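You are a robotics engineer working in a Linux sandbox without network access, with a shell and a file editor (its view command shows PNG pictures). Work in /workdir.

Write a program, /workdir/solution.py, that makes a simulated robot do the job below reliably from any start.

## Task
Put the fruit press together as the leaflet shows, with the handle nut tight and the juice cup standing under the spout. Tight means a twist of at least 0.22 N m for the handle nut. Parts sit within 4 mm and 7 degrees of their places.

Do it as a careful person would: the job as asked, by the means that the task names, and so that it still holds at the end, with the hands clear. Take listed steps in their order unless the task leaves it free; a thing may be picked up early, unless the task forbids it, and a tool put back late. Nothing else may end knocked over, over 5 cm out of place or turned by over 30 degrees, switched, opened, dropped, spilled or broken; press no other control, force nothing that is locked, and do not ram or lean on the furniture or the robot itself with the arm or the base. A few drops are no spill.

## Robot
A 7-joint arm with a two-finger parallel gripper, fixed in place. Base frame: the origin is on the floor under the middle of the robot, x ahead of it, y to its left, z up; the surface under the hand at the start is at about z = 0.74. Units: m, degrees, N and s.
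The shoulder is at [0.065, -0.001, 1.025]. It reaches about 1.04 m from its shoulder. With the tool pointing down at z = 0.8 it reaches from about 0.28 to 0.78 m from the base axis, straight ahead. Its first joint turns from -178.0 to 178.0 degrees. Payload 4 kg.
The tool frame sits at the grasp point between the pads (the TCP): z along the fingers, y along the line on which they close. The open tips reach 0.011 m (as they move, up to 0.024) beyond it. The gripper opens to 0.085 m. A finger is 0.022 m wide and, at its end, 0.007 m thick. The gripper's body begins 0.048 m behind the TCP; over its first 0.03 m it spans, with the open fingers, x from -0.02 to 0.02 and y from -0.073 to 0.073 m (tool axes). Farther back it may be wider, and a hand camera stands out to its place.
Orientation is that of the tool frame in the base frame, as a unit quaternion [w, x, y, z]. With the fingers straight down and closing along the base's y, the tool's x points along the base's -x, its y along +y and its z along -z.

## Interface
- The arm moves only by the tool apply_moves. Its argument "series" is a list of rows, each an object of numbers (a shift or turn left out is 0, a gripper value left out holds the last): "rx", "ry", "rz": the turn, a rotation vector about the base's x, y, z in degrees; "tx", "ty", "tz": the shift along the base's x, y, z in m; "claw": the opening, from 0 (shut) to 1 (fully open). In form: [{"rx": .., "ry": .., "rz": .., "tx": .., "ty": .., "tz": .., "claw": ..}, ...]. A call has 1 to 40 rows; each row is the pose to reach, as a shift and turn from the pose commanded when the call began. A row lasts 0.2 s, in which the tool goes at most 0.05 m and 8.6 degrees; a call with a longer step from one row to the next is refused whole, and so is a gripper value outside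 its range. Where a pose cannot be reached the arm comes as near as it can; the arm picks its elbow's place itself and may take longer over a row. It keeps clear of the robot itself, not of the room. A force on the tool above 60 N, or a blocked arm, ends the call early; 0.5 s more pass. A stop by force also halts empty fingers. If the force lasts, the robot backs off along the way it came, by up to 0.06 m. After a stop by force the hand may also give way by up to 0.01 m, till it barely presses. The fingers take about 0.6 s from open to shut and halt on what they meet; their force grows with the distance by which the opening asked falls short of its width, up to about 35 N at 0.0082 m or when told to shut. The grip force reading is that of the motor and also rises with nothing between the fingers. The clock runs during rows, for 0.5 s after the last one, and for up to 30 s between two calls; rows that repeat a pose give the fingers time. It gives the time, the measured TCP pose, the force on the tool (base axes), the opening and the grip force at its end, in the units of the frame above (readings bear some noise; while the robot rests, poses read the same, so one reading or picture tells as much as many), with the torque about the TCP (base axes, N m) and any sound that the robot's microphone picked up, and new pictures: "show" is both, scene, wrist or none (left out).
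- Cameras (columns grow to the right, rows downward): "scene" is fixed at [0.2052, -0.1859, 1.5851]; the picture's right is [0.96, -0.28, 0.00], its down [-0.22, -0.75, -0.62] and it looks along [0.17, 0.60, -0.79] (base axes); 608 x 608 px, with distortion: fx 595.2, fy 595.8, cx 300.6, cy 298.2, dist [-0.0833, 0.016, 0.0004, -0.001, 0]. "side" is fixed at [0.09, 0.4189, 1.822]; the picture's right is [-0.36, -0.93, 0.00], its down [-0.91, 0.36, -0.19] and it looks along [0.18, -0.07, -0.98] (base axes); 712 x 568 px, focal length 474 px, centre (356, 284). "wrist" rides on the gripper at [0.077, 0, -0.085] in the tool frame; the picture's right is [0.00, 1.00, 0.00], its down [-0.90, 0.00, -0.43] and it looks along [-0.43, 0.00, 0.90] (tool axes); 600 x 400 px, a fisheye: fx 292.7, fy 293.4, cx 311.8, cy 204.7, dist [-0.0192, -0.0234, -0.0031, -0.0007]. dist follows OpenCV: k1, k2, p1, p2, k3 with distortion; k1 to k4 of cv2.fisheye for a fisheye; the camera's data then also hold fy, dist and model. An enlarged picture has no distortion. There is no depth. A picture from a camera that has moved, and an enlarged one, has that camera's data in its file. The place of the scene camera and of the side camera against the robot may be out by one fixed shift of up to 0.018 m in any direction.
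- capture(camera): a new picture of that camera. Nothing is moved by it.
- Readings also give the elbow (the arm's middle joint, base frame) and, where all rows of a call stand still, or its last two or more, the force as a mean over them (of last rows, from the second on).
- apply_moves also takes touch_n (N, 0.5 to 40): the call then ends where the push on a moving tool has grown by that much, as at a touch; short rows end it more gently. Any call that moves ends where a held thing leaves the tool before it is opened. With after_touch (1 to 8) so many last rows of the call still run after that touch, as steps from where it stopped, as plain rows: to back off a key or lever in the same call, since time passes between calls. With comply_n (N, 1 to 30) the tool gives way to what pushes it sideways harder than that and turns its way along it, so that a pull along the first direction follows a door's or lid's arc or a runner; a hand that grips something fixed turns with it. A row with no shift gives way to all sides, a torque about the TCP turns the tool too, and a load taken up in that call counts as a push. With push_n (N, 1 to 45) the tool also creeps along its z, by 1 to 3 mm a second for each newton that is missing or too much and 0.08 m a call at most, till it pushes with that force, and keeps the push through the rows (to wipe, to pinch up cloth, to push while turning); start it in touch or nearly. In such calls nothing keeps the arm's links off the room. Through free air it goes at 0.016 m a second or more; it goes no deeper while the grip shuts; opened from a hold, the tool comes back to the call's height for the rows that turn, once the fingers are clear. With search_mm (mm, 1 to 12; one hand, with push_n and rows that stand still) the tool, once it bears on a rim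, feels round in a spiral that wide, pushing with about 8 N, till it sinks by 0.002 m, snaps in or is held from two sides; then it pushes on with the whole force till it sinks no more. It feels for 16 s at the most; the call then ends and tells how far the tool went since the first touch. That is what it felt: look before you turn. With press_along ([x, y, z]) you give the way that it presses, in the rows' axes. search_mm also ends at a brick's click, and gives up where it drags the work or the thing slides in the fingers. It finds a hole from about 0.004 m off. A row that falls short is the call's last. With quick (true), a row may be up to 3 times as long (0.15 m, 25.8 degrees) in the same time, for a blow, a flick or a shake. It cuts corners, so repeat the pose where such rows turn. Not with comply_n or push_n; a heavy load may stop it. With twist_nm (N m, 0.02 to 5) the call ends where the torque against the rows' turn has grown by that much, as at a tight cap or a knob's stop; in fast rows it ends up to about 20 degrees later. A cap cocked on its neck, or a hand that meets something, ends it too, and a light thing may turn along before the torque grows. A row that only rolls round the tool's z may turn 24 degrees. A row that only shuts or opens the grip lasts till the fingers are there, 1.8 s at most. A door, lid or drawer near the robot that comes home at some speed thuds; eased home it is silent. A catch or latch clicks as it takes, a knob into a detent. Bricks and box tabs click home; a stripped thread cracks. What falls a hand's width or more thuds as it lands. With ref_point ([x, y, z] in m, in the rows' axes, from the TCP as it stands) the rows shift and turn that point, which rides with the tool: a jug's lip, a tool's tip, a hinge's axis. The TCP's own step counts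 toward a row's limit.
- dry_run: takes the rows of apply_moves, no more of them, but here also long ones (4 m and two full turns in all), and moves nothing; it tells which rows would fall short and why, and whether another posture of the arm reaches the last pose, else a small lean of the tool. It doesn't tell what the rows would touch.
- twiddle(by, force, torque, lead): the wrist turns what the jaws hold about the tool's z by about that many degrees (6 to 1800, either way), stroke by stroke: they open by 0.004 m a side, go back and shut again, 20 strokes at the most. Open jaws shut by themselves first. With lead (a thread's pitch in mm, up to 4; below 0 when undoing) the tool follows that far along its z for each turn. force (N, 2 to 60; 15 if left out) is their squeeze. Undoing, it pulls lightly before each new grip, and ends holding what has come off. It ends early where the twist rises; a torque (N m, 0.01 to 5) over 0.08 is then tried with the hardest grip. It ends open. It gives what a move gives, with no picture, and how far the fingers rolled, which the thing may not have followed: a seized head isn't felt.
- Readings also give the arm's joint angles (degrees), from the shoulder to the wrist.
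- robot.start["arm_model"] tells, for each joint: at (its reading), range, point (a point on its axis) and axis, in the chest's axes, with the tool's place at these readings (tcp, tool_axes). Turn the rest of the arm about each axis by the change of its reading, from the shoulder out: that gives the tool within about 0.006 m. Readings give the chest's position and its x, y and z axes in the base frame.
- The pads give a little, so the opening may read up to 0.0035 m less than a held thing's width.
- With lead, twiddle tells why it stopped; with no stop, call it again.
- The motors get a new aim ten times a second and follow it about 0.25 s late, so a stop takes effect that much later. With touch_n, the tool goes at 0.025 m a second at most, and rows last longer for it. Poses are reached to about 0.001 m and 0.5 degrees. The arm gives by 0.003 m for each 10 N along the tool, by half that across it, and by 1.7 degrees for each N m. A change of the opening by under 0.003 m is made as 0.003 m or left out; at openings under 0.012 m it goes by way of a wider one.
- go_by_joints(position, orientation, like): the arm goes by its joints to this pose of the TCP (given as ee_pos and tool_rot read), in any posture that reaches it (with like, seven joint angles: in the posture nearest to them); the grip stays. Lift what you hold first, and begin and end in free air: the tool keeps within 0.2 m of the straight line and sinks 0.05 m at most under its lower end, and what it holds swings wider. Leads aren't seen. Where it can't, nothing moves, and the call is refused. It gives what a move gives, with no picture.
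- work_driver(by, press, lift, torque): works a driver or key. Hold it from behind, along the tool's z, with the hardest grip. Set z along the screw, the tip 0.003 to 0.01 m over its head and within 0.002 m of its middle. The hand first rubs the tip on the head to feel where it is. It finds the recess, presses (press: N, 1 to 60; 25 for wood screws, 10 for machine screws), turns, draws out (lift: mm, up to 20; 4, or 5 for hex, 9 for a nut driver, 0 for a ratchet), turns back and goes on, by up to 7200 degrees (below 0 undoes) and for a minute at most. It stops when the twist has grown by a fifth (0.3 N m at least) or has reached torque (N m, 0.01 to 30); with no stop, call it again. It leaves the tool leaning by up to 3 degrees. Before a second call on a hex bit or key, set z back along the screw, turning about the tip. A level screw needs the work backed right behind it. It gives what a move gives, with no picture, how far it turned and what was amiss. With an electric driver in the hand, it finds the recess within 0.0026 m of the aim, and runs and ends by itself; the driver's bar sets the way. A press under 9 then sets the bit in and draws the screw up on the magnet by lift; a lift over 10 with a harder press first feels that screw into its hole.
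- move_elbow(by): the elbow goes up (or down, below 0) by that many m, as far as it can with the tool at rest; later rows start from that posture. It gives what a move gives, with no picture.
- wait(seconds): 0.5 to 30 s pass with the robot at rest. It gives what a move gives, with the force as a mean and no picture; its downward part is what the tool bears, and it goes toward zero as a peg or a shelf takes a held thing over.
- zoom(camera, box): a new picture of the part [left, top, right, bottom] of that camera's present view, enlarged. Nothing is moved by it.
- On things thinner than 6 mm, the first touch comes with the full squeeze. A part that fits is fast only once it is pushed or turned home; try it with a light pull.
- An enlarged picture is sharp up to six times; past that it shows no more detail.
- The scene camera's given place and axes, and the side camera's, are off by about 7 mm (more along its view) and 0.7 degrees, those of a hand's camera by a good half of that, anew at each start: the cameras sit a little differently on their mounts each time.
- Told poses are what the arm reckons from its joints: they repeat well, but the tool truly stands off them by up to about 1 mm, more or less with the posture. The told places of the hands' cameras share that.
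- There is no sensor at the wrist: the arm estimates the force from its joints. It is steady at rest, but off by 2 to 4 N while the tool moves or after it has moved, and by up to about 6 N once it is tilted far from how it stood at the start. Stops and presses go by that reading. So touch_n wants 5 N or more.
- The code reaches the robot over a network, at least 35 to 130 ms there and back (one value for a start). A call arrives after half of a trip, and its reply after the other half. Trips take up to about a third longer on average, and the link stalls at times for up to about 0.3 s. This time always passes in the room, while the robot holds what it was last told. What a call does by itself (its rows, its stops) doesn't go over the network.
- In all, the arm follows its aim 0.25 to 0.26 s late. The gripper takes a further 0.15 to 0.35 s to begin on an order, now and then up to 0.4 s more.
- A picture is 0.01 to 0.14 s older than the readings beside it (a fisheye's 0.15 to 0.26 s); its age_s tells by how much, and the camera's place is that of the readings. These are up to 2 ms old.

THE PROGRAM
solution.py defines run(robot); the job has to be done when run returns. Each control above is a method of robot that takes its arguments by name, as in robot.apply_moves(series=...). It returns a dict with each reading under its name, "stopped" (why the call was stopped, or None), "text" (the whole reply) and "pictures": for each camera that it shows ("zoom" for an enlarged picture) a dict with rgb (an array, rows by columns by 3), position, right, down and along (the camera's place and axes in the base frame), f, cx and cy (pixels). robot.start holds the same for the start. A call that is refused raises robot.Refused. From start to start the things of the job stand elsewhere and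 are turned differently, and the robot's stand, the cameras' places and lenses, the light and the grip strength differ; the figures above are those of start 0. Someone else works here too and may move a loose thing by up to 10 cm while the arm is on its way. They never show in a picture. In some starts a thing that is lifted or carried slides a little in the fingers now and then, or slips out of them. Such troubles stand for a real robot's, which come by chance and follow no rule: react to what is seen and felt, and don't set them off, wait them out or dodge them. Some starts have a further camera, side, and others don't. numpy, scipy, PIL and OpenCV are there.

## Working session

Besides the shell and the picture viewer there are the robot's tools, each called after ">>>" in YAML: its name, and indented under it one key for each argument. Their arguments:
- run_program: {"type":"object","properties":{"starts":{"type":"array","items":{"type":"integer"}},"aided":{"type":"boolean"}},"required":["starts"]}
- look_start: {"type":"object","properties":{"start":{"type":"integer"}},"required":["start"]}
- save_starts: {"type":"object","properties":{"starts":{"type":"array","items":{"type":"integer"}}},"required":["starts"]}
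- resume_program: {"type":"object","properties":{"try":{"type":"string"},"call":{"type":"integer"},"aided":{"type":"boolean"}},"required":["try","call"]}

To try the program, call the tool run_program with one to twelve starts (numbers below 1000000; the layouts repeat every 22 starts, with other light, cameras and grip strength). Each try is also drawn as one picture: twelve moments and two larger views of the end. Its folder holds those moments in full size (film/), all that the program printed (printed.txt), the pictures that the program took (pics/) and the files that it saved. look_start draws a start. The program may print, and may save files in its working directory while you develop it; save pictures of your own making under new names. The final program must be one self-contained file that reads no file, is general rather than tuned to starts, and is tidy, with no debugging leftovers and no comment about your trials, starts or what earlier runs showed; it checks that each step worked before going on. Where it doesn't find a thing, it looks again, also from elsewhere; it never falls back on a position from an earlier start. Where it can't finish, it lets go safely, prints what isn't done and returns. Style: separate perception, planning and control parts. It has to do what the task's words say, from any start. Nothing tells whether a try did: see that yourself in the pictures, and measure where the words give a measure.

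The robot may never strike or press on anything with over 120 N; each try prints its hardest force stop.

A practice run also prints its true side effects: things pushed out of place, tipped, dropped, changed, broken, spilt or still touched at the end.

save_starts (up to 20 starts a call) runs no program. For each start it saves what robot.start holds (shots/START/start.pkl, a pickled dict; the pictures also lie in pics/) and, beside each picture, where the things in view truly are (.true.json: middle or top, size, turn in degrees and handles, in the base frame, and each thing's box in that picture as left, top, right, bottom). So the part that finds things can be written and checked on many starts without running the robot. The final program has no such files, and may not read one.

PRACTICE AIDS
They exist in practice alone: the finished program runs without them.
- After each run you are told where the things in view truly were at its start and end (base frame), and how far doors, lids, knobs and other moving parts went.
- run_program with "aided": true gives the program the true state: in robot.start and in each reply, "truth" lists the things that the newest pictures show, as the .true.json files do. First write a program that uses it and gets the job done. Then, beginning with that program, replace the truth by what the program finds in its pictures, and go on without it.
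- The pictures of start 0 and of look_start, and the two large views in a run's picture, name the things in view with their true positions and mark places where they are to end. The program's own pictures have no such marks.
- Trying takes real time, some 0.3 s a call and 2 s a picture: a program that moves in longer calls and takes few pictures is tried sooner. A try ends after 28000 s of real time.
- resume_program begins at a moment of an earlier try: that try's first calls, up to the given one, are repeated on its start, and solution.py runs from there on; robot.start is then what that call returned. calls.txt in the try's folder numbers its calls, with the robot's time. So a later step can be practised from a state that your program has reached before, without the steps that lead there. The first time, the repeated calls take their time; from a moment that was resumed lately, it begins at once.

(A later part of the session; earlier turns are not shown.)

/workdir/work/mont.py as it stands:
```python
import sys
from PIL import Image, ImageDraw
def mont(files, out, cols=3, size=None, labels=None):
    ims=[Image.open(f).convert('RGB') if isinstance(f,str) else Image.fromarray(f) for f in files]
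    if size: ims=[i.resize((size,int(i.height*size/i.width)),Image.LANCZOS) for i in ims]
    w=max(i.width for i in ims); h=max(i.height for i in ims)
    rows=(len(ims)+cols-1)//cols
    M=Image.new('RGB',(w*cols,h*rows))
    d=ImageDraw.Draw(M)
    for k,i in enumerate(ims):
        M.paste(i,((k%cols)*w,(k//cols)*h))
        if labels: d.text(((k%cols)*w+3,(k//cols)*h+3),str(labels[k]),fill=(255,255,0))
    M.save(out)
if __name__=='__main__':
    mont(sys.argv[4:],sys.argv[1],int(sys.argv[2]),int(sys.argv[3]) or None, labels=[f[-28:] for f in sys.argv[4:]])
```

>>> run_program:
  starts: [24,25,35,36,23,34]

```text
start 24: the program ran to its end; ended at 1391 s after 622 calls; force stops 0; side effects: none; picture: runs/021_start24/film.png
truly, at the start (base frame, m): press base middle [0.437, 0.44, 0.839], turned -45.0 degrees; socket ring middle [0.236, 0.786, 0.756], turned -44.0 degrees; top hoop middle [0.101, 0.645, 0.756], turned 36.0 degrees; stave middle [0.466, 0.208, 0.785], turned -45.0 degrees; stave middle [0.505, 0.169, 0.785], turned -45.0 degrees; stave middle [0.543, 0.13, 0.785], turned -45.0 degrees; stave middle [0.582, 0.091, 0.785], turned -45.0 degrees; stave middle [0.62, 0.051, 0.785], turned -45.0 degrees; stave middle [0.512, 0.254, 0.785], turned -45.0 degrees; stave middle [0.551, 0.215, 0.785], turned -45.0 degrees; stave middle [0.589, 0.175, 0.785], turned -45.0 degrees; stave middle [0.628, 0.136, 0.785], turned -45.0 degrees; stave middle [0.667, 0.097, 0.785], turned -45.0 degrees; drain disc middle [0.225, 0.482, 0.76], turned 46.0 degrees; pressing plate middle [0.3, 0.578, 0.762], turned 135.0 degrees; spacer block middle [0.612, 0.323, 0.756], turned 151.0 degrees
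truly, at the end (base frame, m): press base middle [0.437, 0.44, 0.839], turned -45.0 degrees; socket ring middle [0.462, 0.463, 0.82], turned -45.0 degrees; top hoop middle [0.463, 0.462, 0.884], turned 36.0 degrees; stave middle [0.509, 0.486, 0.852], turned 116.0 degrees; stave middle [0.514, 0.454, 0.852], turned 81.0 degrees; stave middle [0.5, 0.426, 0.852], turned 45.0 degrees; stave middle [0.471, 0.411, 0.852], turned 8.0 degrees; stave middle [0.439, 0.416, 0.852], turned 153.0 degrees; stave middle [0.487, 0.508, 0.852], turned -27.0 degrees; stave middle [0.455, 0.514, 0.852], turned 8.0 degrees; stave middle [0.426, 0.499, 0.852], turned 44.0 degrees; stave middle [0.411, 0.471, 0.852], turned 81.0 degrees; stave middle [0.416, 0.439, 0.852], turned 117.0 degrees; drain disc middle [0.462, 0.463, 0.824], turned -23.0 degrees; pressing plate middle [0.462, 0.463, 0.85], turned 135.0 degrees; spacer block middle [0.462, 0.463, 0.872], turned 150.0 degrees
Trying again: the stave slipped out of the hand.
Trying again: the stave slipped out of the hand.
Trying again: the stave slipped out of the hand.
The press is assembled, the handle nut is tight and the cup stands under the spout.

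start 25: the program ran to its end; ended at 1384 s after 618 calls; force stops 0; side effects: none; picture: runs/021_start25/film.png
truly, at the start (base frame, m): press base middle [0.41, 0.474, 0.839], turned -45.0 degrees; socket ring middle [0.192, 0.811, 0.756], turned 107.0 degrees; top hoop middle [0.062, 0.686, 0.756], turned 126.0 degrees; stave middle [0.435, 0.251, 0.785], turned -45.0 degrees; stave middle [0.474, 0.212, 0.785], turned -45.0 degrees; stave middle [0.513, 0.173, 0.785], turned -45.0 degrees; stave middle [0.552, 0.134, 0.785], turned -45.0 degrees; stave middle [0.59, 0.095, 0.785], turned -45.0 degrees; stave middle [0.481, 0.297, 0.785], turned -45.0 degrees; stave middle [0.52, 0.258, 0.785], turned -45.0 degrees; stave middle [0.559, 0.219, 0.785], turned -45.0 degrees; stave middle [0.598, 0.18, 0.785], turned -45.0 degrees; stave middle [0.636, 0.141, 0.785], turned -45.0 degrees; drain disc middle [0.13, 0.512, 0.76], turned 123.0 degrees; pressing plate middle [0.219, 0.59, 0.762], turned -87.0 degrees; spacer block middle [0.547, 0.391, 0.756], turned -32.0 degrees
truly, at the end (base frame, m): press base middle [0.41, 0.474, 0.839], turned -45.0 degrees; socket ring middle [0.435, 0.497, 0.82], turned 135.0 degrees; top hoop middle [0.436, 0.497, 0.884], turned 126.0 degrees; stave middle [0.481, 0.522, 0.852], turned 118.0 degrees; stave middle [0.427, 0.548, 0.852], turned 10.0 degrees; stave middle [0.473, 0.461, 0.852], turned 45.0 degrees; stave middle [0.444, 0.446, 0.852], turned 10.0 degrees; stave middle [0.412, 0.45, 0.852], turned -26.0 degrees; stave middle [0.458, 0.543, 0.852], turned -27.0 degrees; stave middle [0.487, 0.49, 0.852], turned 82.0 degrees; stave middle [0.398, 0.533, 0.852], turned 46.0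 degrees; stave middle [0.384, 0.504, 0.852], turned 81.0 degrees; stave middle [0.389, 0.474, 0.852], turned 117.0 degrees; drain disc middle [0.435, 0.498, 0.824], turned 53.0 degrees; pressing plate middle [0.434, 0.498, 0.85], turned -122.0 degrees; spacer block middle [0.435, 0.498, 0.872], turned -61.0 degrees
Trying again: the stave slipped out of the hand.
The stave was held up 11 mm above its seat.
The stave was held up 15 mm above its seat.
Trying again: the pressing plate isn't where it was seen.
Trying again: the pressing plate slipped out of the hand.
Trying again: the spacer block slipped out of the hand.
The press is assembled, the handle nut is tight and the cup stands under the spout.

start 35: the program ran to its end; ended at 1277 s after 579 calls; force stops 0; side effects: none; picture: runs/021_start35/film.png
truly, at the start (base frame, m): press base middle [0.278, 0.493, 0.839], turned -38.0 degrees; socket ring middle [0.122, 0.856, 0.756], turned 141.0 degrees; top hoop middle [-0.039, 0.786, 0.756], turned 138.0 degrees; stave middle [0.362, 0.331, 0.785], turned -48.0 degrees; stave middle [0.4, 0.29, 0.785], turned -48.0 degrees; stave middle [0.437, 0.25, 0.785], turned -48.0 degrees; stave middle [0.474, 0.209, 0.785], turned -48.0 degrees; stave middle [0.511, 0.169, 0.785], turned -48.0 degrees; stave middle [0.41, 0.375, 0.785], turned -48.0 degrees; stave middle [0.448, 0.334, 0.785], turned -48.0 degrees; stave middle [0.485, 0.294, 0.785], turned -48.0 degrees; stave middle [0.522, 0.253, 0.785], turned -48.0 degrees; stave middle [0.559, 0.212, 0.785], turned -48.0 degrees; drain disc middle [0.059, 0.589, 0.76], turned 135.0 degrees; pressing plate middle [0.198, 0.672, 0.762], turned 135.0 degrees; spacer block middle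 [0.476, 0.421, 0.756], turned 132.0 degrees
truly, at the end (base frame, m): press base middle [0.278, 0.493, 0.839], turned -38.0 degrees; socket ring middle [0.299, 0.521, 0.82], turned 142.0 degrees; top hoop middle [0.299, 0.522, 0.884], turned 99.0 degrees; stave middle [0.342, 0.551, 0.852], turned -56.0 degrees; stave middle [0.35, 0.52, 0.852], turned 89.0 degrees; stave middle [0.34, 0.49, 0.852], turned 53.0 degrees; stave middle [0.313, 0.472, 0.852], turned -164.0 degrees; stave middle [0.282, 0.472, 0.852], turned 160.0 degrees; stave middle [0.316, 0.57, 0.852], turned -20.0 degrees; stave middle [0.285, 0.571, 0.852], turned -164.0 degrees; stave middle [0.258, 0.553, 0.852], turned -129.0 degrees; stave middle [0.247, 0.523, 0.852], turned 88.0 degrees; stave middle [0.255, 0.492, 0.852], turned 125.0 degrees; drain disc middle [0.299, 0.521, 0.824], turned 115.0 degrees; pressing plate middle [0.299, 0.521, 0.85], turned 138.0 degrees; spacer block middle [0.299, 0.521, 0.872], turned 124.0 degrees
The stave was held up 11 mm above its seat.
The stave was held up 11 mm above its seat.
The stave was held up 10 mm above its seat.
The stave was held up 12 mm above its seat.
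The press is assembled, the handle nut is tight and the cup stands under the spout.

start 36: the program ran to its end; ended at 1145 s after 553 calls; force stops 0; side effects: none; picture: runs/021_start36/film.png
truly, at the start (base frame, m): press base middle [0.339, 0.544, 0.839], turned -45.0 degrees; socket ring middle [0.147, 0.837, 0.756], turned -48.0 degrees; top hoop middle [0.001, 0.781, 0.756], turned 43.0 degrees; stave middle [0.364, 0.322, 0.785], turned -45.0 degrees; stave middle [0.403, 0.283, 0.785], turned -45.0 degrees; stave middle [0.442, 0.244, 0.785], turned -45.0 degrees; stave middle [0.481, 0.205, 0.785], turned -45.0 degrees; stave middle [0.52, 0.166, 0.785], turned -45.0 degrees; stave middle [0.41, 0.368, 0.785], turned -45.0 degrees; stave middle [0.449, 0.329, 0.785], turned -45.0 degrees; stave middle [0.488, 0.29, 0.785], turned -45.0 degrees; stave middle [0.527, 0.251, 0.785], turned -45.0 degrees; stave middle [0.566, 0.212, 0.785], turned -45.0 degrees; drain disc middle [0.054, 0.584, 0.76], turned 143.0 degrees; pressing plate middle [0.195, 0.678, 0.762], turned 132.0 degrees; spacer block middle [0.457, 0.454, 0.756], turned 68.0 degrees
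truly, at the end (base frame, m): press base middle [0.339, 0.545, 0.839], turned -45.0 degrees; socket ring middle [0.363, 0.569, 0.82], turned -45.0 degrees; top hoop middle [0.364, 0.57, 0.884], turned 11.0 degrees; stave middle [0.409, 0.594, 0.852], turned -63.0 degrees; stave middle [0.414, 0.562, 0.852], turned 81.0 degrees; stave middle [0.4, 0.533, 0.852], turned 45.0 degrees; stave middle [0.372, 0.518, 0.852], turned 9.0 degrees; stave middle [0.34, 0.523, 0.852], turned 153.0 degrees; stave middle [0.386, 0.616, 0.852], turned -27.0 degrees; stave middle [0.355, 0.621, 0.852], turned -171.0 degrees; stave middle [0.326, 0.606, 0.852], turned 45.0 degrees; stave middle [0.312, 0.577, 0.852], turned 81.0 degrees; stave middle [0.317, 0.545, 0.852], turned 117.0 degrees; drain disc middle [0.364, 0.568, 0.824], turned 116.0 degrees; pressing plate middle [0.363, 0.57, 0.85], turned 149.0 degrees; spacer block middle [0.363, 0.569, 0.872], turned 74.0 degrees
The stave was held up 11 mm above its seat.
The stave was held up 10 mm above its seat.
The press is assembled, the handle nut is tight and the cup stands under the spout.

start 23: the program ran to its end; ended at 1372 s after 622 calls; force stops 0; side effects: none; picture: runs/021_start23/film.png
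truly, at the start (base frame, m): press base middle [0.32, 0.529, 0.839], turned -42.0 degrees; socket ring middle [0.142, 0.838, 0.756], turned -47.0 degrees; top hoop middle [0.003, 0.737, 0.756], turned 133.0 degrees; stave middle [0.37, 0.326, 0.785], turned -46.0 degrees; stave middle [0.408, 0.286, 0.785], turned -46.0 degrees; stave middle [0.445, 0.246, 0.785], turned -46.0 degrees; stave middle [0.483, 0.206, 0.785], turned -46.0 degrees; stave middle [0.521, 0.167, 0.785], turned -46.0 degrees; stave middle [0.417, 0.371, 0.785], turned -46.0 degrees; stave middle [0.455, 0.331, 0.785], turned -46.0 degrees; stave middle [0.493, 0.291, 0.785], turned -46.0 degrees; stave middle [0.53, 0.251, 0.785], turned -46.0 degrees; stave middle [0.568, 0.211, 0.785], turned -46.0 degrees; drain disc middle [0.092, 0.613, 0.76], turned 93.0 degrees; pressing plate middle [0.192, 0.68, 0.762], turned 133.0 degrees; spacer block middle [0.482, 0.419, 0.756], turned 134.0 degrees
truly, at the end (base frame, m): press base middle [0.32, 0.529, 0.839], turned -42.0 degrees; socket ring middle [0.341, 0.555, 0.82], turned -42.0 degrees; top hoop middle [0.341, 0.556, 0.884], turned 129.0 degrees; stave middle [0.387, 0.58, 0.852], turned -60.0 degrees; stave middle [0.393, 0.549, 0.852], turned 83.0 degrees; stave middle [0.38, 0.52, 0.852], turned 48.0 degrees; stave middle [0.352, 0.504, 0.852], turned 12.0 degrees; stave middle [0.32, 0.507, 0.852], turned 157.0 degrees; stave middle [0.362, 0.603, 0.852], turned -24.0 degrees; stave middle [0.33, 0.606, 0.852], turned -168.0 degrees; stave middle [0.303, 0.59, 0.852], turned 48.0 degrees; stave middle [0.289, 0.56, 0.852], turned 85.0 degrees; stave middle [0.296, 0.529, 0.852], turned 120.0 degrees; drain disc middle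 [0.343, 0.554, 0.824], turned 70.0 degrees; pressing plate middle [0.343, 0.555, 0.85], turned 110.0 degrees; spacer block middle [0.342, 0.555, 0.872], turned 124.0 degrees
The stave was held up 11 mm above its seat.
The stave was held up 11 mm above its seat.
The stave was held up 10 mm above its seat.
The stave was held up 14 mm above its seat.
The stave was held up 12 mm above its seat.
The stave was held up 11 mm above its seat.
The stave was held up 11 mm above its seat.
The stave was held up 10 mm above its seat.
Trying again: the top hoop isn't where it was seen.
The press is assembled, the handle nut is tight and the cup stands under the spout.

start 34: the program ran to its end; ended at 1251 s after 574 calls; force stops 0; side effects: none; picture: runs/021_start34/film.png
truly, at the start (base frame, m): press base middle [0.384, 0.435, 0.839], turned -46.0 degrees; socket ring middle [0.177, 0.721, 0.756], turned -45.0 degrees; top hoop middle [0.042, 0.615, 0.756], turned 135.0 degrees; stave middle [0.399, 0.219, 0.785], turned -45.0 degrees; stave middle [0.438, 0.18, 0.785], turned -45.0 degrees; stave middle [0.477, 0.142, 0.785], turned -45.0 degrees; stave middle [0.517, 0.103, 0.785], turned -45.0 degrees; stave middle [0.556, 0.065, 0.785], turned -45.0 degrees; stave middle [0.445, 0.265, 0.785], turned -45.0 degrees; stave middle [0.484, 0.227, 0.785], turned -45.0 degrees; stave middle [0.523, 0.188, 0.785], turned -45.0 degrees; stave middle [0.562, 0.15, 0.785], turned -45.0 degrees; stave middle [0.601, 0.111, 0.785], turned -45.0 degrees; drain disc middle [0.132, 0.453, 0.76], turned 21.0 degrees; pressing plate middle [0.233, 0.566, 0.762], turned 135.0 degrees; spacer block middle [0.384, 0.158, 0.754], turned 59.0 degrees
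truly, at the end (base frame, m): press base middle [0.384, 0.435, 0.839], turned -46.0 degrees; socket ring middle [0.409, 0.459, 0.82], turned -46.0 degrees; top hoop middle [0.41, 0.46, 0.884], turned 132.0 degrees; stave middle [0.456, 0.482, 0.852], turned 116.0 degrees; stave middle [0.46, 0.45, 0.852], turned 80.0 degrees; stave middle [0.446, 0.422, 0.852], turned 44.0 degrees; stave middle [0.417, 0.408, 0.852], turned 8.0 degrees; stave middle [0.386, 0.413, 0.852], turned -28.0 degrees; stave middle [0.434, 0.505, 0.852], turned -28.0 degrees; stave middle [0.402, 0.511, 0.852], turned 8.0 degrees; stave middle [0.373, 0.497, 0.852], turned 44.0 degrees; stave middle [0.358, 0.468, 0.852], turned 80.0 degrees; stave middle [0.363, 0.437, 0.852], turned 117.0 degrees; drain disc middle [0.409, 0.459, 0.824], turned -69.0 degrees; pressing plate middle [0.409, 0.458, 0.85], turned 152.0 degrees; spacer block middle [0.41, 0.458, 0.888], turned -32.0 degrees
The stave was held up 14 mm above its seat.
The stave was held up 11 mm above its seat.
The stave was held up 11 mm above its seat.
The press is assembled, the handle nut is tight and the cup stands under the spout.
```

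```bash
cd /workdir; cp -r src src_bak3; cat work/t10.py; grep -n -B14 -A6 "lowered False" runs/021_start23/log.txt | cut -c1-210 | head -150
```

```text
import re,sys
for s in sys.argv[1:]:
    L=open(f'../runs/{s}/log.txt').read().split('\n'); print(s)
    for i,l in enumerate(L):
        m=re.search(r'lowered (\w+) h ([-\d.]+)',l)
        if m:
            blk='\n'.join(L[i-8:i])
            if 'refit_held stave' not in blk: continue
            g=lambda p:(re.findall(p,blk) or ['-'])[-1]
            print('  ',m.group(1)[0],'seen',g(r'seen e(\[.*?\])'),'pre',g(r'pre  e(\[.*?\])'),'post',g(r'post e(\[.*?\])'),'q',g(r'q (\[.*?\])'),g(r'joint angles: (\[.*?\])'))
65-[219|c96] STEP 4 stave
66-[223|c98]   v029 rerefit stave [455.2 332.1 749.5] y133.8 t0.1 s0.92/0.92 n102 d[0.7, 0.9, 2.5] r[-0.0, -0.1, -0.3]
67-[226|c100]   v030 rerefit stave [455.1 332.2 748.6] y133.7 t0.2 s0.93/0.93 n62 d[0.1, 0.3, -0.9] r[-0.2, 0.1, -0.1]
68-[226|c100]   plan L27+ w10 dep19 d0 c2.1 tw 0.0 q [7, 49, -30, 80, -4, 62, 108]
69-[231|c102]   gripped gap 10.0 force 37.0 F[0.3, -0.9, 1.2]
70-[240|c105]   v031 held stave [238.6 586.8 965.9] y12.7 t0.5 s0.74/0.74 n44 d[-0.2, 0.3, 0.2] r[-0.4, 0.0, -0.4]
71-[240|c106]   v032 refit_press ring [342.3 555.3 812.7] y138.3 t0.1 s0.81/0.81 n312 d[-0.7, -1.4, 0.8] r[-0.0, 0.1, -0.4]
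72-[244|c108]   v033 held stave [330.7 607.6 838.3] y12.7 t0.3 s0.75/0.75 n44 d[-0.0, 0.3, -0.0] r[-0.4, 0.0, -0.5]
73-[244|c109]   v034 refit_press ring [342.9 554.7 812.6] y138.3 t0.1 s0.80/0.80 n138 d[0.6, -0.6, 0.7] r[0.0, 0.1, -0.0]
74-[244|c109]     seen e[-0.6, 2.3, 22.7] r[0.3, 0.1, 0.3]
75-[244|c109]   place L27+ w10 dep19 d0 c2.1 q [85, 46, 16, 69, 15, 54, -70]
76-[244|c109]     pre  e[-0.6, 2.3, 22.7] r[0.3, 0.1, 0.3]
77-[244|c110]   ! apply_moves {'touch_n': 16.0} contact_force: [-0.6, -0.8, -0.8] | finger_gap: 0.01 | joint angles: [84.9, 46.1, 15.7, 70.0, 15.4, 52.6, -71.1] | stopped in row 18: the force on the tool change
78-[250|c110]     post e[1.0, 0.3, 11.1] r[0.2, -0.3, 0.3] True
79:[250|c110]   lowered False h 11.0 F[-0.6, -0.8, -0.8]
80-[254|c113]   v035 held stave [240.2 584.7 966.8] y12.1 t0.9 s0.79/0.79 n44 d[0.0, 0.3, -0.1] r[-1.5, -0.0, -0.8]
81-[254|c114]   v036 refit_press ring [342.2 555.5 812.7] y138.3 t0.1 s0.83/0.83 n304 d[-0.5, 0.8, 0.8] r[0.0, 0.1, -0.0]
82-[258|c116]   v037 held stave [330.9 608.2 838.0] y12.6 t0.6 s0.75/0.75 n44 d[-0.0, 0.3, -0.0] r[-1.2, 0.0, -0.6]
83-[258|c117]   v038 refit_press ring [343.0 554.9 812.8] y138.3 t0.1 s0.79/0.79 n144 d[0.9, -0.7, 0.9] r[0.0, 0.1, -0.0]
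84-[258|c117]     seen e[-0.5, 2.7, 22.3] r[0.5, 0.1, 0.3]
85-[258|c117]   place L27+ w10 dep19 d0 c2.1 q [84, 45, 15, 70, 16, 53, -71]
--
91-[273|c124]   v040 rerefit stave [408.0 286.7 748.9] y133.7 t0.1 s0.90/0.90 n79 d[0.9, -0.3, 3.4] r[0.1, 0.1, -0.0]
92-[276|c126]   v041 rerefit stave [408.5 285.9 748.7] y133.8 t0.1 s0.83/0.83 n97 d[0.4, -0.8, -0.2] r[0.1, -0.0, 0.0]
93-[276|c126]   plan L10+ w10 dep7 d0 c1.7 tw 0.0 q [63, 33, 24, 102, -4, 47, -86]
94-[280|c128]   gripped gap 10.0 force 36.7 F[0.2, 0.2, 1.5]
95-[289|c131]   v042 held stave [391.6 505.4 966.1] y-95.6 t0.1 s0.83/0.83 n77 d[0.1, 1.2, 0.3] r[-0.3, 0.0, -0.2]
96-[289|c132]   v043 refit_press ring [342.5 556.1 812.5] y138.3 t0.1 s0.80/0.80 n291 d[-0.3, 1.2, 0.7] r[-0.0, 0.0, 0.0]
97-[293|c134]   v044 held stave [394.3 551.4 837.6] y-95.8 t1.3 s0.61/0.61 n73 d[-0.1, 0.6, 0.1] r[-1.6, 0.1, -0.2]
98-[293|c134]   v044 held stave [393.5 552.4 838.1] y-95.6 t1.0 s0.55/0.55 n71 d[0.3, 0.3, -0.4] r[-1.1, 0.6, -0.3]
99-[293|c135]   v045 refit_press ring [342.8 556.1 812.5] y138.4 t0.1 s0.83/0.83 n136 d[0.4, 0.1, 0.6] r[-0.0, -0.1, 0.1]
100-[293|c135]     seen e[-0.4, -0.3, 21.9] r[1.3, 0.0, -0.2]
101-[293|c135]   place L10+ w10 dep7 d0 c1.7 q [54, 45, -6, 62, 0, 65, 26]
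102-[293|c135]     pre  e[-0.4, -0.3, 21.9] r[1.3, 0.0, -0.2]
103-[293|c136]   ! apply_moves {'touch_n': 16.0} contact_force: [0.7, -1.3, -0.8] | finger_gap: 0.01 | joint angles: [52.8, 45.7, -6.4, 62.2, -1.0, 64.1, 27.6] | stopped in row 17: the force on the tool changed
104-[299|c136]     post e[-0.6, 1.3, 11.1] r[0.4, 0.3, -0.1] True
105:[299|c136]   lowered False h 11.1 F[0.7, -1.3, -0.8]
106-[303|c139]   v046 held stave [391.3 505.4 966.1] y-95.1 t1.9 s0.86/0.86 n76 d[0.0, 1.2, -0.1] r[-0.2, -0.6, -0.2]
107-[303|c140]   v047 refit_press ring [342.0 555.8 812.1] y138.4 t0.1 s0.80/0.80 n295 d[-0.9, -0.3, 0.2] r[-0.1, 0.0, 0.0]
108-[307|c142]   v048 held stave [392.5 551.2 836.8] y-95.0 t0.5 s0.53/0.53 n74 d[-0.1, 0.4, 0.1] r[-1.0, -0.0, -0.9]
109-[307|c142]   v048 held stave [392.3 549.6 843.1] y-95.7 t4.7 s0.57/0.57 n68 d[5.0, 0.5, -5.1] r[-1.0, -4.5, -0.2]
110-[307|c143]   v049 refit_press ring [342.4 556.0 812.5] y138.4 t0.1 s0.83/0.83 n145 d[0.4, 0.3, 0.6] r[-0.0, -0.1, 0.0]
111-[307|c143]     seen e[-0.1, -1.6, 21.4] r[0.4, -0.2, 0.5]
--
118-[324|c150]   v051 rerefit stave [493.2 291.6 749.0] y133.7 t0.1 s0.88/0.88 n81 d[0.3, -0.6, 1.1] r[0.1, 0.1, -0.1]
119-[327|c152]   v052 rerefit stave [493.6 291.1 748.6] y133.7 t0.1 s0.82/0.82 n98 d[0.4, -0.5, -0.4] r[0.1, -0.0, 0.0]
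120-[327|c152]   plan L10+ w10 dep7 d0 c1.6 tw 0.0 q [57, 40, 28, 89, -10, 53, -75]
121-[331|c154]   gripped gap 10.0 force 36.9 F[0.4, -0.4, 1.2]
122-[339|c157]   v053 held stave [273.4 556.1 966.0] y-131.6 t0.5 s0.82/0.82 n78 d[0.4, 1.2, 0.4] r[-0.8, 0.1, -0.2]
123-[339|c158]   v054 refit_press ring [342.3 556.4 812.4] y138.6 t0.1 s0.80/0.80 n247 d[-0.1, 0.5, 0.5] r[-0.0, 0.1, 0.2]
124-[342|c160]   v055 held stave [301.6 592.2 837.1] y-133.5 t0.7 s0.64/0.64 n71 d[0.0, 0.7, -0.0] r[-1.2, -0.1, 2.2]
125-[342|c160]   v055 held stave [296.1 586.7 833.1] y-130.7 t4.9 s0.55/0.55 n71 d[-2.8, 1.1, 3.9] r[-0.1, -4.5, -0.3]
126-[342|c161]   v056 refit_press ring [342.7 556.4 812.4] y138.6 t0.1 s0.84/0.84 n125 d[0.5, -0.1, 0.6] r[0.1, 0.1, -0.0]
127-[342|c161]     seen e[0.3, -2.6, 21.7] r[-0.5, -0.3, -2.1]
128-[342|c161]   place L10+ w10 dep7 d0 c1.6 q [71, 43, 5, 66, -2, 62, -18]
129-[342|c161]     pre  e[0.3, -2.6, 21.7] r[-0.5, -0.3, -2.1]
130-[342|c162]   ! apply_moves {'touch_n': 16.0} contact_force: [-1.0, -0.6, -0.3] | finger_gap: 0.01 | joint angles: [70.7, 43.2, 4.3, 67.0, -1.2, 60.1, -16.2] | stopped in row 17: the force on the tool change
131-[348|c162]     post e[-0.0, -0.1, 10.1] r[-0.1, -0.3, 0.2] True
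132:[348|c162]   lowered False h 10.2 F[-1.0, -0.6, -0.3]
133-[352|c165]   v057 held stave [277.1 553.2 967.5] y-128.6 t1.7 s0.68/0.68 n78 d[0.0, 0.4, -0.3] r[-2.5, -0.0, -0.7]
134-[352|c165]   v057 held stave [277.2 553.2 967.5] y-128.5 t1.7 s0.68/0.68 n78 d[-0.0, 0.4, -0.3] r[-2.6, -0.0, -0.8]
135-[352|c166]   v058 refit_press ring [342.6 556.4 812.5] y138.4 t0.1 s0.81/0.81 n238 d[-0.0, -0.0, 0.6] r[-0.0, 0.1, -0.3]
136-[356|c168]   v059 held stave [300.6 594.9 837.9] y-133.2 t4.0 s0.59/0.59 n99 d[-0.1, 1.1, 0.1] r[1.0, 0.0, 1.4]
137-[356|c168]   v059 held stave [298.4 592.7 836.0] y-131.9 t4.5 s0.60/0.60 n96 d[-1.3, 1.4, 1.8] r[1.4, -1.7, 0.3]
138-[356|c169]   v060 refit_press ring [342.9 556.4 812.3] y138.4 t0.0 s0.83/0.83 n127 d[0.5, -0.0, 0.4] r[0.0, 0.0, 0.0]
--
146-[371|c176]   v062 rerefit stave [446.1 246.5 748.6] y133.7 t0.1 s0.93/0.93 n91 d[-0.0, -0.4, 2.0] r[0.1, -0.0, 0.5]
147-[374|c178]   v063 rerefit stave [446.3 246.2 748.7] y133.8 t0.1 s0.83/0.83 n97 d[0.2, -0.4, 0.1] r[0.1, -0.0, 0.0]
148-[374|c178]   plan L10+ w10 dep7 d0 c1.5 tw 0.0 q [60, 34, 30, 103, -9, 46, -75]
149-[378|c180]   gripped gap 10.0 force 37.1 F[0.8, 1.7, 0.0]
150-[386|c183]   v064 held stave [352.4 488.5 965.8] y-131.9 t0.3 s0.80/0.80 n79 d[0.6, 1.2, 0.5] r[-0.4, 0.1, -0.1]
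151-[386|c184]   v065 refit_press ring [343.9 555.5 813.1] y138.4 t0.0 s0.81/0.81 n226 d[1.0, -0.9, 1.2] r[0.0, -0.0, -0.0]
152-[390|c186]   v066 held stave [384.8 522.7 839.3] y-131.5 t2.2 s0.63/0.63 n82 d[0.8, 0.4, -1.1] r[-2.3, 1.1, -0.4]
153-[390|c186]   v066 held stave [382.1 520.5 844.4] y-131.5 t4.4 s0.54/0.54 n75 d[5.2, 0.5, -5.3] r[-1.7, -4.3, -0.3]
154-[390|c187]   v067 refit_press ring [344.3 555.4 813.1] y138.3 t0.2 s0.83/0.83 n97 d[0.3, -0.1, 1.3] r[0.1, -0.1, -0.0]
155-[390|c187]     seen e[-2.6, 0.0, 23.3] r[1.9, 1.0, 0.2]
156-[390|c187]   place L9+ w10 dep7 d0 c1.5 q [63, 39, 7, 73, -4, 58, -8]
157-[390|c187]     pre  e[-2.6, 0.0, 23.3] r[1.9, 1.0, 0.2]
158-[390|c188]   ! apply_moves {'touch_n': 16.0} contact_force: [0.4, -1.5, -0.4] | finger_gap: 0.01 | joint angles: [60.9, 39.9, 5.9, 72.9, -5.5, 58.2, -5.8] | stopped in row 18: the force on the tool changed 
159-[395|c188]     post e[-1.3, 0.8, 13.5] r[0.2, 0.1, 0.1] True
160:[395|c188]   lowered False h 13.5 F[0.4, -1.5, -0.4]
161-[399|c191]   v068 held stave [353.5 483.3 964.9] y-131.7 t3.7 s0.83/0.83 n74 d[-0.8, 1.2, 0.8] r[-0.2, -2.7, -0.2]
162-[399|c192]   v069 refit_press ring [343.8 555.7 812.8] y138.3 t0.0 s0.84/0.84 n204 d[-0.6, 0.1, 1.0] r[-0.0, -0.0, 0.0]
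163-[403|c194]   v070 held stave [381.3 521.1 837.3] y-131.7 t1.1 s0.54/0.54 n71 d[-0.5, 0.3, 0.6] r[-1.3, -0.7, -0.4]
164-[403|c194]   v070 held stave [385.6 523.2 840.1] y-131.7 t2.9 s0.68/0.68 n82 d[1.3, 0.4, -1.8] r[-2.5, 1.8, -0.6]
165-[403|c195]   v071 refit_press ring [344.4 555.3 813.0] y138.3 t0.1 s0.80/0.80 n98 d[0.5, -0.4, 1.1] r[0.1, -0.1, 0.0]
166-[403|c195]     seen e[-3.4, 0.1, 24.0] r[2.2, 1.8, -0.1]
167-[403|c195]   place L10+ w10 dep7 d0 c0.5 q [63, 38, 7, 75, -3, 56, -9]
168-[403|c195]     pre  e[-3.4, 0.1, 24.0] r[2.2, 1.8, -0.1]
169-[403|c196]   ! apply_moves {'touch_n': 16.0} contact_force: [0.3, -0.6, 0.8] | finger_gap: 0.01 | joint angles: [60.0, 39.2, 4.6, 74.3, -5.2, 56.7, -6.3] | stopped in row 16: the force on the tool changed b
170-[408|c196]     post e[0.0, -0.9, 14.6] r[-0.4, -0.0, -0.1] True
171:[408|c196]   lowered False h 14.6 F[0.3, -0.6, 0.8]
172-[408|c197]   ! apply_moves {'push_n': 10.0, 'search_mm': 3.0, 'press_along': [0.0, 0.0, -1.0]} contact_force: [3.9, 0.6, 6.3] | mean force: [0.3, -1.47, 8.58] | finger_gap: 0.01 | joint angles: [59.5, 38.7,
173-[425|c197]   worked False h 12.3 e[0.2, 1.0, 12.3] r[0.1, 0.8, 1.0]
174-[429|c200]   v072 held stave [353.9 485.1 965.9] y-133.2 t3.2 s0.74/0.74 n76 d[-1.1, 0.8, -0.1] r[0.0, -0.2, 1.5]
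175-[429|c201]   v073 refit_press ring [343.2 554.6 813.0] y138.3 t0.0 s0.81/0.81 n220 d[-1.2, -0.8, 1.1] r[-0.0, 0.0, -0.0]
176-[433|c203]   v074 held stave [385.0 522.5 839.5] y-129.9 t2.1 s0.59/0.59 n78 d[1.1, 0.4, -1.6] r[-1.3, 1.6, -0.2]
177-[433|c203]   v074 held stave [382.4 521.2 837.7] y-129.1 t0.3 s0.64/0.64 n78 d[-0.1, 1.3, 0.0] r[0.4, 0.2, -0.7]
178-[433|c204]   v075 refit_press ring [343.7 554.6 812.9] y138.2 t0.2 s0.80/0.80 n110 d[0.5, -0.0, 1.1] r[0.2, -0.1, -0.1]
179-[433|c204]     seen e[-3.6, 0.1, 23.6] r[1.4, 1.4, 1.8]
180-[433|c204]   place L8+ w10 dep7 d0 c0.7 q [61, 39, 3, 73, 0, 58, -8]
181-[433|c204]     pre  e[-3.6, 0.1, 23.6] r[1.4, 1.4, 1.8]
182-[433|c205]   ! apply_moves {'touch_n': 16.0} contact_force: [-0.3, 0.1, 2.4] | finger_gap: 0.01 | joint angles: [60.1, 40.4, 3.8, 72.2, -2.9, 59.1, -7.9] | stopped in row 17: the force on the tool changed b
183-[438|c205]     post e[-0.7, 0.5, 14.0] r[-0.1, 0.0, 0.0] True
184:[438|c205]   lowered False h 14.0 F[-0.3, 0.1, 2.4]
185-[438|c206]   ! apply_moves {'push_n': 10.0, 'search_mm': 3.0, 'press_along': [0.0, 0.0, -1.0]} contact_force: [-2.2, -0.3, 2.5] | mean force: [-0.33, -1.59, 7.08] | finger_gap: 0.01 | joint angles: [60.3, 4
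186-[442|c206]   worked True h 1.4 e[-2.6, 0.8, 1.4] r[0.2, 0.7, 0.1]
187-[447|c210]   v076 inspect stave [382.4 521.3 816.6] y-131.7 t0.8 s0.89/0.89 n80 d[-0.7, 0.8, 0.7] r[0.5, -0.4, 0.0]
188-[447|c210] STEP 8 stave
189-[452|c212]   v077 rerefit stave [531.0 251.5 748.3] y133.8 t0.1 s0.88/0.88 n80 d[-0.0, -0.9, 0.5] r[0.1, 0.1, 0.4]
190-[455|c214]   v078 rerefit stave [531.2 250.8 749.2] y134.3 t0.1 s0.83/0.83 n97 d[0.2, -0.7, 0.9] r[0.1, 0.0, 0.5]
191-[455|c214]   plan L10+ w10 dep7 d0 c1.5 tw 0.0 q [51, 41, 28, 87, -11, 53, -69]
192-[460|c216]   gripped gap 10.0 force 36.8 F[-0.3, -1.3, 2.1]
193-[469|c219]   v079 held stave [287.6 514.4 966.1] y-95.6 t0.4 s0.80/0.80 n76 d[0.4, 1.2, 0.6] r[-0.2, 0.2, -0.1]
194-[469|c220]   v080 refit_press ring [342.2 555.3 812.2] y138.5 t0.1 s0.76/0.76 n227 d[-1.7, 0.5, 0.3] r[-0.0, 0.0, 0.3]
195-[472|c222]   v081 held stave [290.0 561.0 837.0] y-95.6 t0.4 s0.69/0.69 n77 d[-0.1, 1.2, 0.2] r[-0.2, 0.0, -0.1]
196-[472|c222]   v081 held stave [289.5 561.0 837.2] y-98.2 t0.4 s0.63/0.63 n72 d[0.1, 0.7, -0.0] r[-0.6, -0.1, 2.5]
197-[472|c223]   v082 refit_press ring [342.4 555.4 812.2] y138.5 t0.2 s0.75/0.75 n100 d[0.4, 0.2, 0.3] r[-0.1, 0.2, 0.0]
198-[472|c223]     seen e[-0.6, -0.8, 21.6] r[-0.2, 0.2, -0.1]
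199-[472|c223]   place L10+ w10 dep7 d0 c1.5 q [63, 39, -4, 74, -1, 58, 18]
200-[472|c223]     pre  e[-0.6, -0.8, 21.6] r[-0.2, 0.2, -0.1]
201-[472|c224]   ! apply_moves {'touch_n': 16.0} contact_force: [1.6, 0.1, 0.3] | finger_gap: 0.01 | joint angles: [63.2, 39.2, -4.5, 74.8, -0.6, 56.7, 18.1] | stopped in row 14: the force on the tool changed b
202-[477|c224]     post e[-0.1, 0.3, 10.7] r[0.0, 0.1, -0.2] True
203:[477|c224]   lowered False h 10.7 F[1.6, 0.1, 0.3]
204-[481|c227]   v083 held stave [286.6 514.8 966.5] y-95.1 t0.7 s0.69/0.69 n78 d[0.3, 1.2, 0.6] r[-0.4, -0.5, -0.1]
205-[481|c227]   v083 held stave [286.0 514.9 966.6] y-97.8 t0.7 s0.63/0.63 n71 d[0.4, 0.7, 0.4] r[-0.9, -0.5, 2.6]
206-[481|c228]   v084 refit_press ring [342.2 555.1 812.0] y138.6 t0.1 s0.77/0.77 n190 d[-0.1, -0.1, 0.1] r[-0.1, 0.0, 0.1]
207-[485|c230]   v085 held stave [288.8 560.6 838.3] y-97.6 t0.1 s0.67/0.67 n72 d[-0.0, 0.7, -0.9] r[-0.9, 0.3, 2.4]
208-[485|c230]   v085 held stave [289.8 560.4 838.0] y-95.4 t0.8 s0.57/0.57 n70 d[-0.2, 0.5, -0.6] r[-1.4, 0.4, 0.1]
209-[485|c231]   v086 refit_press ring [342.3 555.3 812.1] y138.6 t0.2 s0.74/0.74 n105 d[0.1, 0.3, 0.2] r[-0.2, 0.1, -0.0]
210-[485|c231]     seen e[-0.0, -1.8, 23.0] r[-0.0, 0.2, -2.2]
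211-[485|c231]   place L10+ w10 dep7 d0 c1.5 q [63, 38, -5, 74, 0, 58, 18]
212-[485|c231]     pre  e[-0.0, -1.8, 23.0] r[-0.0, 0.2, -2.2]
213-[485|c232]   ! apply_moves {'touch_n': 16.0} contact_force: [-0.1, 0.4, -0.2] | finger_gap: 0.01 | joint angles: [62.2, 39.4, -5.8, 74.6, -0.2, 56.8, 20.6] | stopped in row 16: the force on the tool changed
214-[490|c232]     post e[-0.9, 0.8, 12.1] r[0.1, 0.3, -0.2] True
215:[490|c232]   lowered False h 12.0 F[-0.1, 0.4, -0.2]
216-[490|c233]   ! apply_moves {'push_n': 10.0, 'search_mm': 3.0, 'press_along': [0.0, 0.0, -1.0]} contact_force: [-0.6, -1.1, 2.0] | mean force: [-0.5, -2.19, 5.54] | finger_gap: 0.01 | joint angles: [62.2, 40
217-[493|c233]   worked True h 0.2 e[-1.7, 0.4, 0.2] r[0.0, 0.0, -0.2]
218-[498|c237]   v087 inspect stave [291.8 564.2 817.1] y-92.9 t2.1 s0.94/0.94 n80 d[0.2, 1.3, 1.9] r[2.1, -0.9, 2.5]
219-[498|c237] STEP 9 stave
220-[504|c239]   v088 rerefit stave [483.8 206.7 748.8] y133.8 t0.1 s0.92/0.92 n90 d[-0.7, 1.0, 3.9] r[0.1, 0.1, -0.1]
221-[507|c241]   v089 rerefit stave [484.0 206.3 748.7] y133.7 t0.1 s0.83/0.83 n98 d[0.1, -0.5, -0.1] r[0.1, -0.0, -0.1]
222-[507|c241]   plan L10+ w10 dep7 d0 c1.5 tw 0.0 q [52, 35, 29, 101, -9, 46, -68]
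223-[511|c243]   gripped gap 10.0 force 36.8 F[0.1, -0.2, 1.0]
224-[518|c246]   v090 held stave [309.1 496.5 966.5] y-168.3 t0.3 s0.79/0.79 n82 d[0.6, 1.1, 0.2] r[0.3, 0.1, 0.7]
225-[518|c247]   v091 refit_press ring [342.3 555.1 812.4] y138.1 t0.1 s0.77/0.77 n177 d[0.2, 0.0, 0.5] r[-0.1, 0.0, -0.5]
226-[522|c249]   v092 held stave [352.5 504.8 837.3] y-166.7 t0.5 s0.69/0.69 n78 d[-0.2, 1.3, 0.2] r[0.3, -0.4, -0.4]
227-[522|c249]   v092 held stave [352.3 503.9 837.1] y-166.9 t1.6 s0.59/0.59 n71 d[-0.4, 0.3, 0.4] r[-1.2, -0.6, -0.5]
228-[522|c250]   v093 refit_press ring [342.8 554.7 812.6] y138.2 t0.1 s0.71/0.71 n104 d[0.6, -0.2, 0.7] r[-0.1, 0.0, 0.1]
229-[522|c250]     seen e[1.1, -1.2, 21.7] r[0.0, -0.4, 1.0]
```

View /workdir/runs/021_start25/film.png

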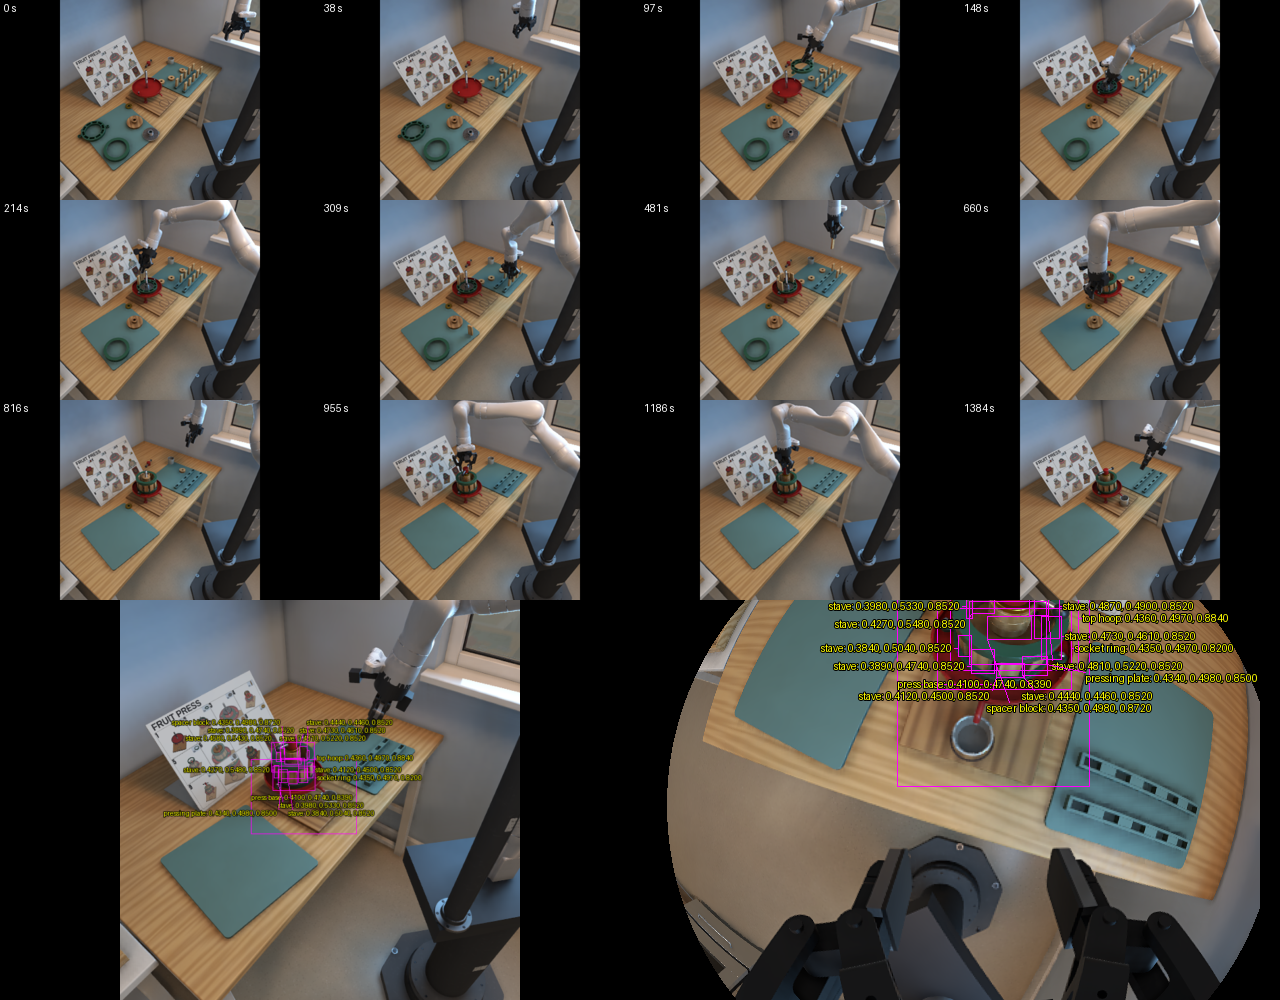

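```bash
cd /workdir/work; R=../runs/021_start23/fits; python3 mont.py m.png 4 400 $R/v042.jpg $R/v044.jpg $R/v045.jpg $R/v048.jpg $R/v064.jpg $R/v066.jpg $R/v067.jpg $R/v070.jpg $R/v031.jpg $R/v033.jpg $R/v034.jpg $R/v081.jpg; head -8 ../runs/021_start*/log.txt | grep "mount\|==>"
```

```text
==> ../runs/021_start23/log.txt <==
[26|c10] mount [ 0.1 -1.9 -9.7] base [342.8 555.5 739.9] y-41.4 t0.0
==> ../runs/021_start24/log.txt <==
[24|c9] mount [-5.6 -1.2 -1.8] base [462.0 462.8 739.9] y-45.4 t0.0
==> ../runs/021_start25/log.txt <==
[26|c10] mount [-3.6 -0.3  5.5] base [434.2 498.1 740.6] y-45.0 t0.0
==> ../runs/021_start34/log.txt <==
[26|c10] mount [-3.3 -0.3 -3.4] base [409.0 458.6 740.7] y-46.2 t0.0
==> ../runs/021_start35/log.txt <==
[23|c9] mount [-0.3  4.9 -0.9] base [298.7 520.8 740.3] y-37.8 t0.0
==> ../runs/021_start36/log.txt <==
[22|c9] mount [ 0.2  1.5 -5.7] base [363.9 568.2 740.1] y-45.1 t0.0
```

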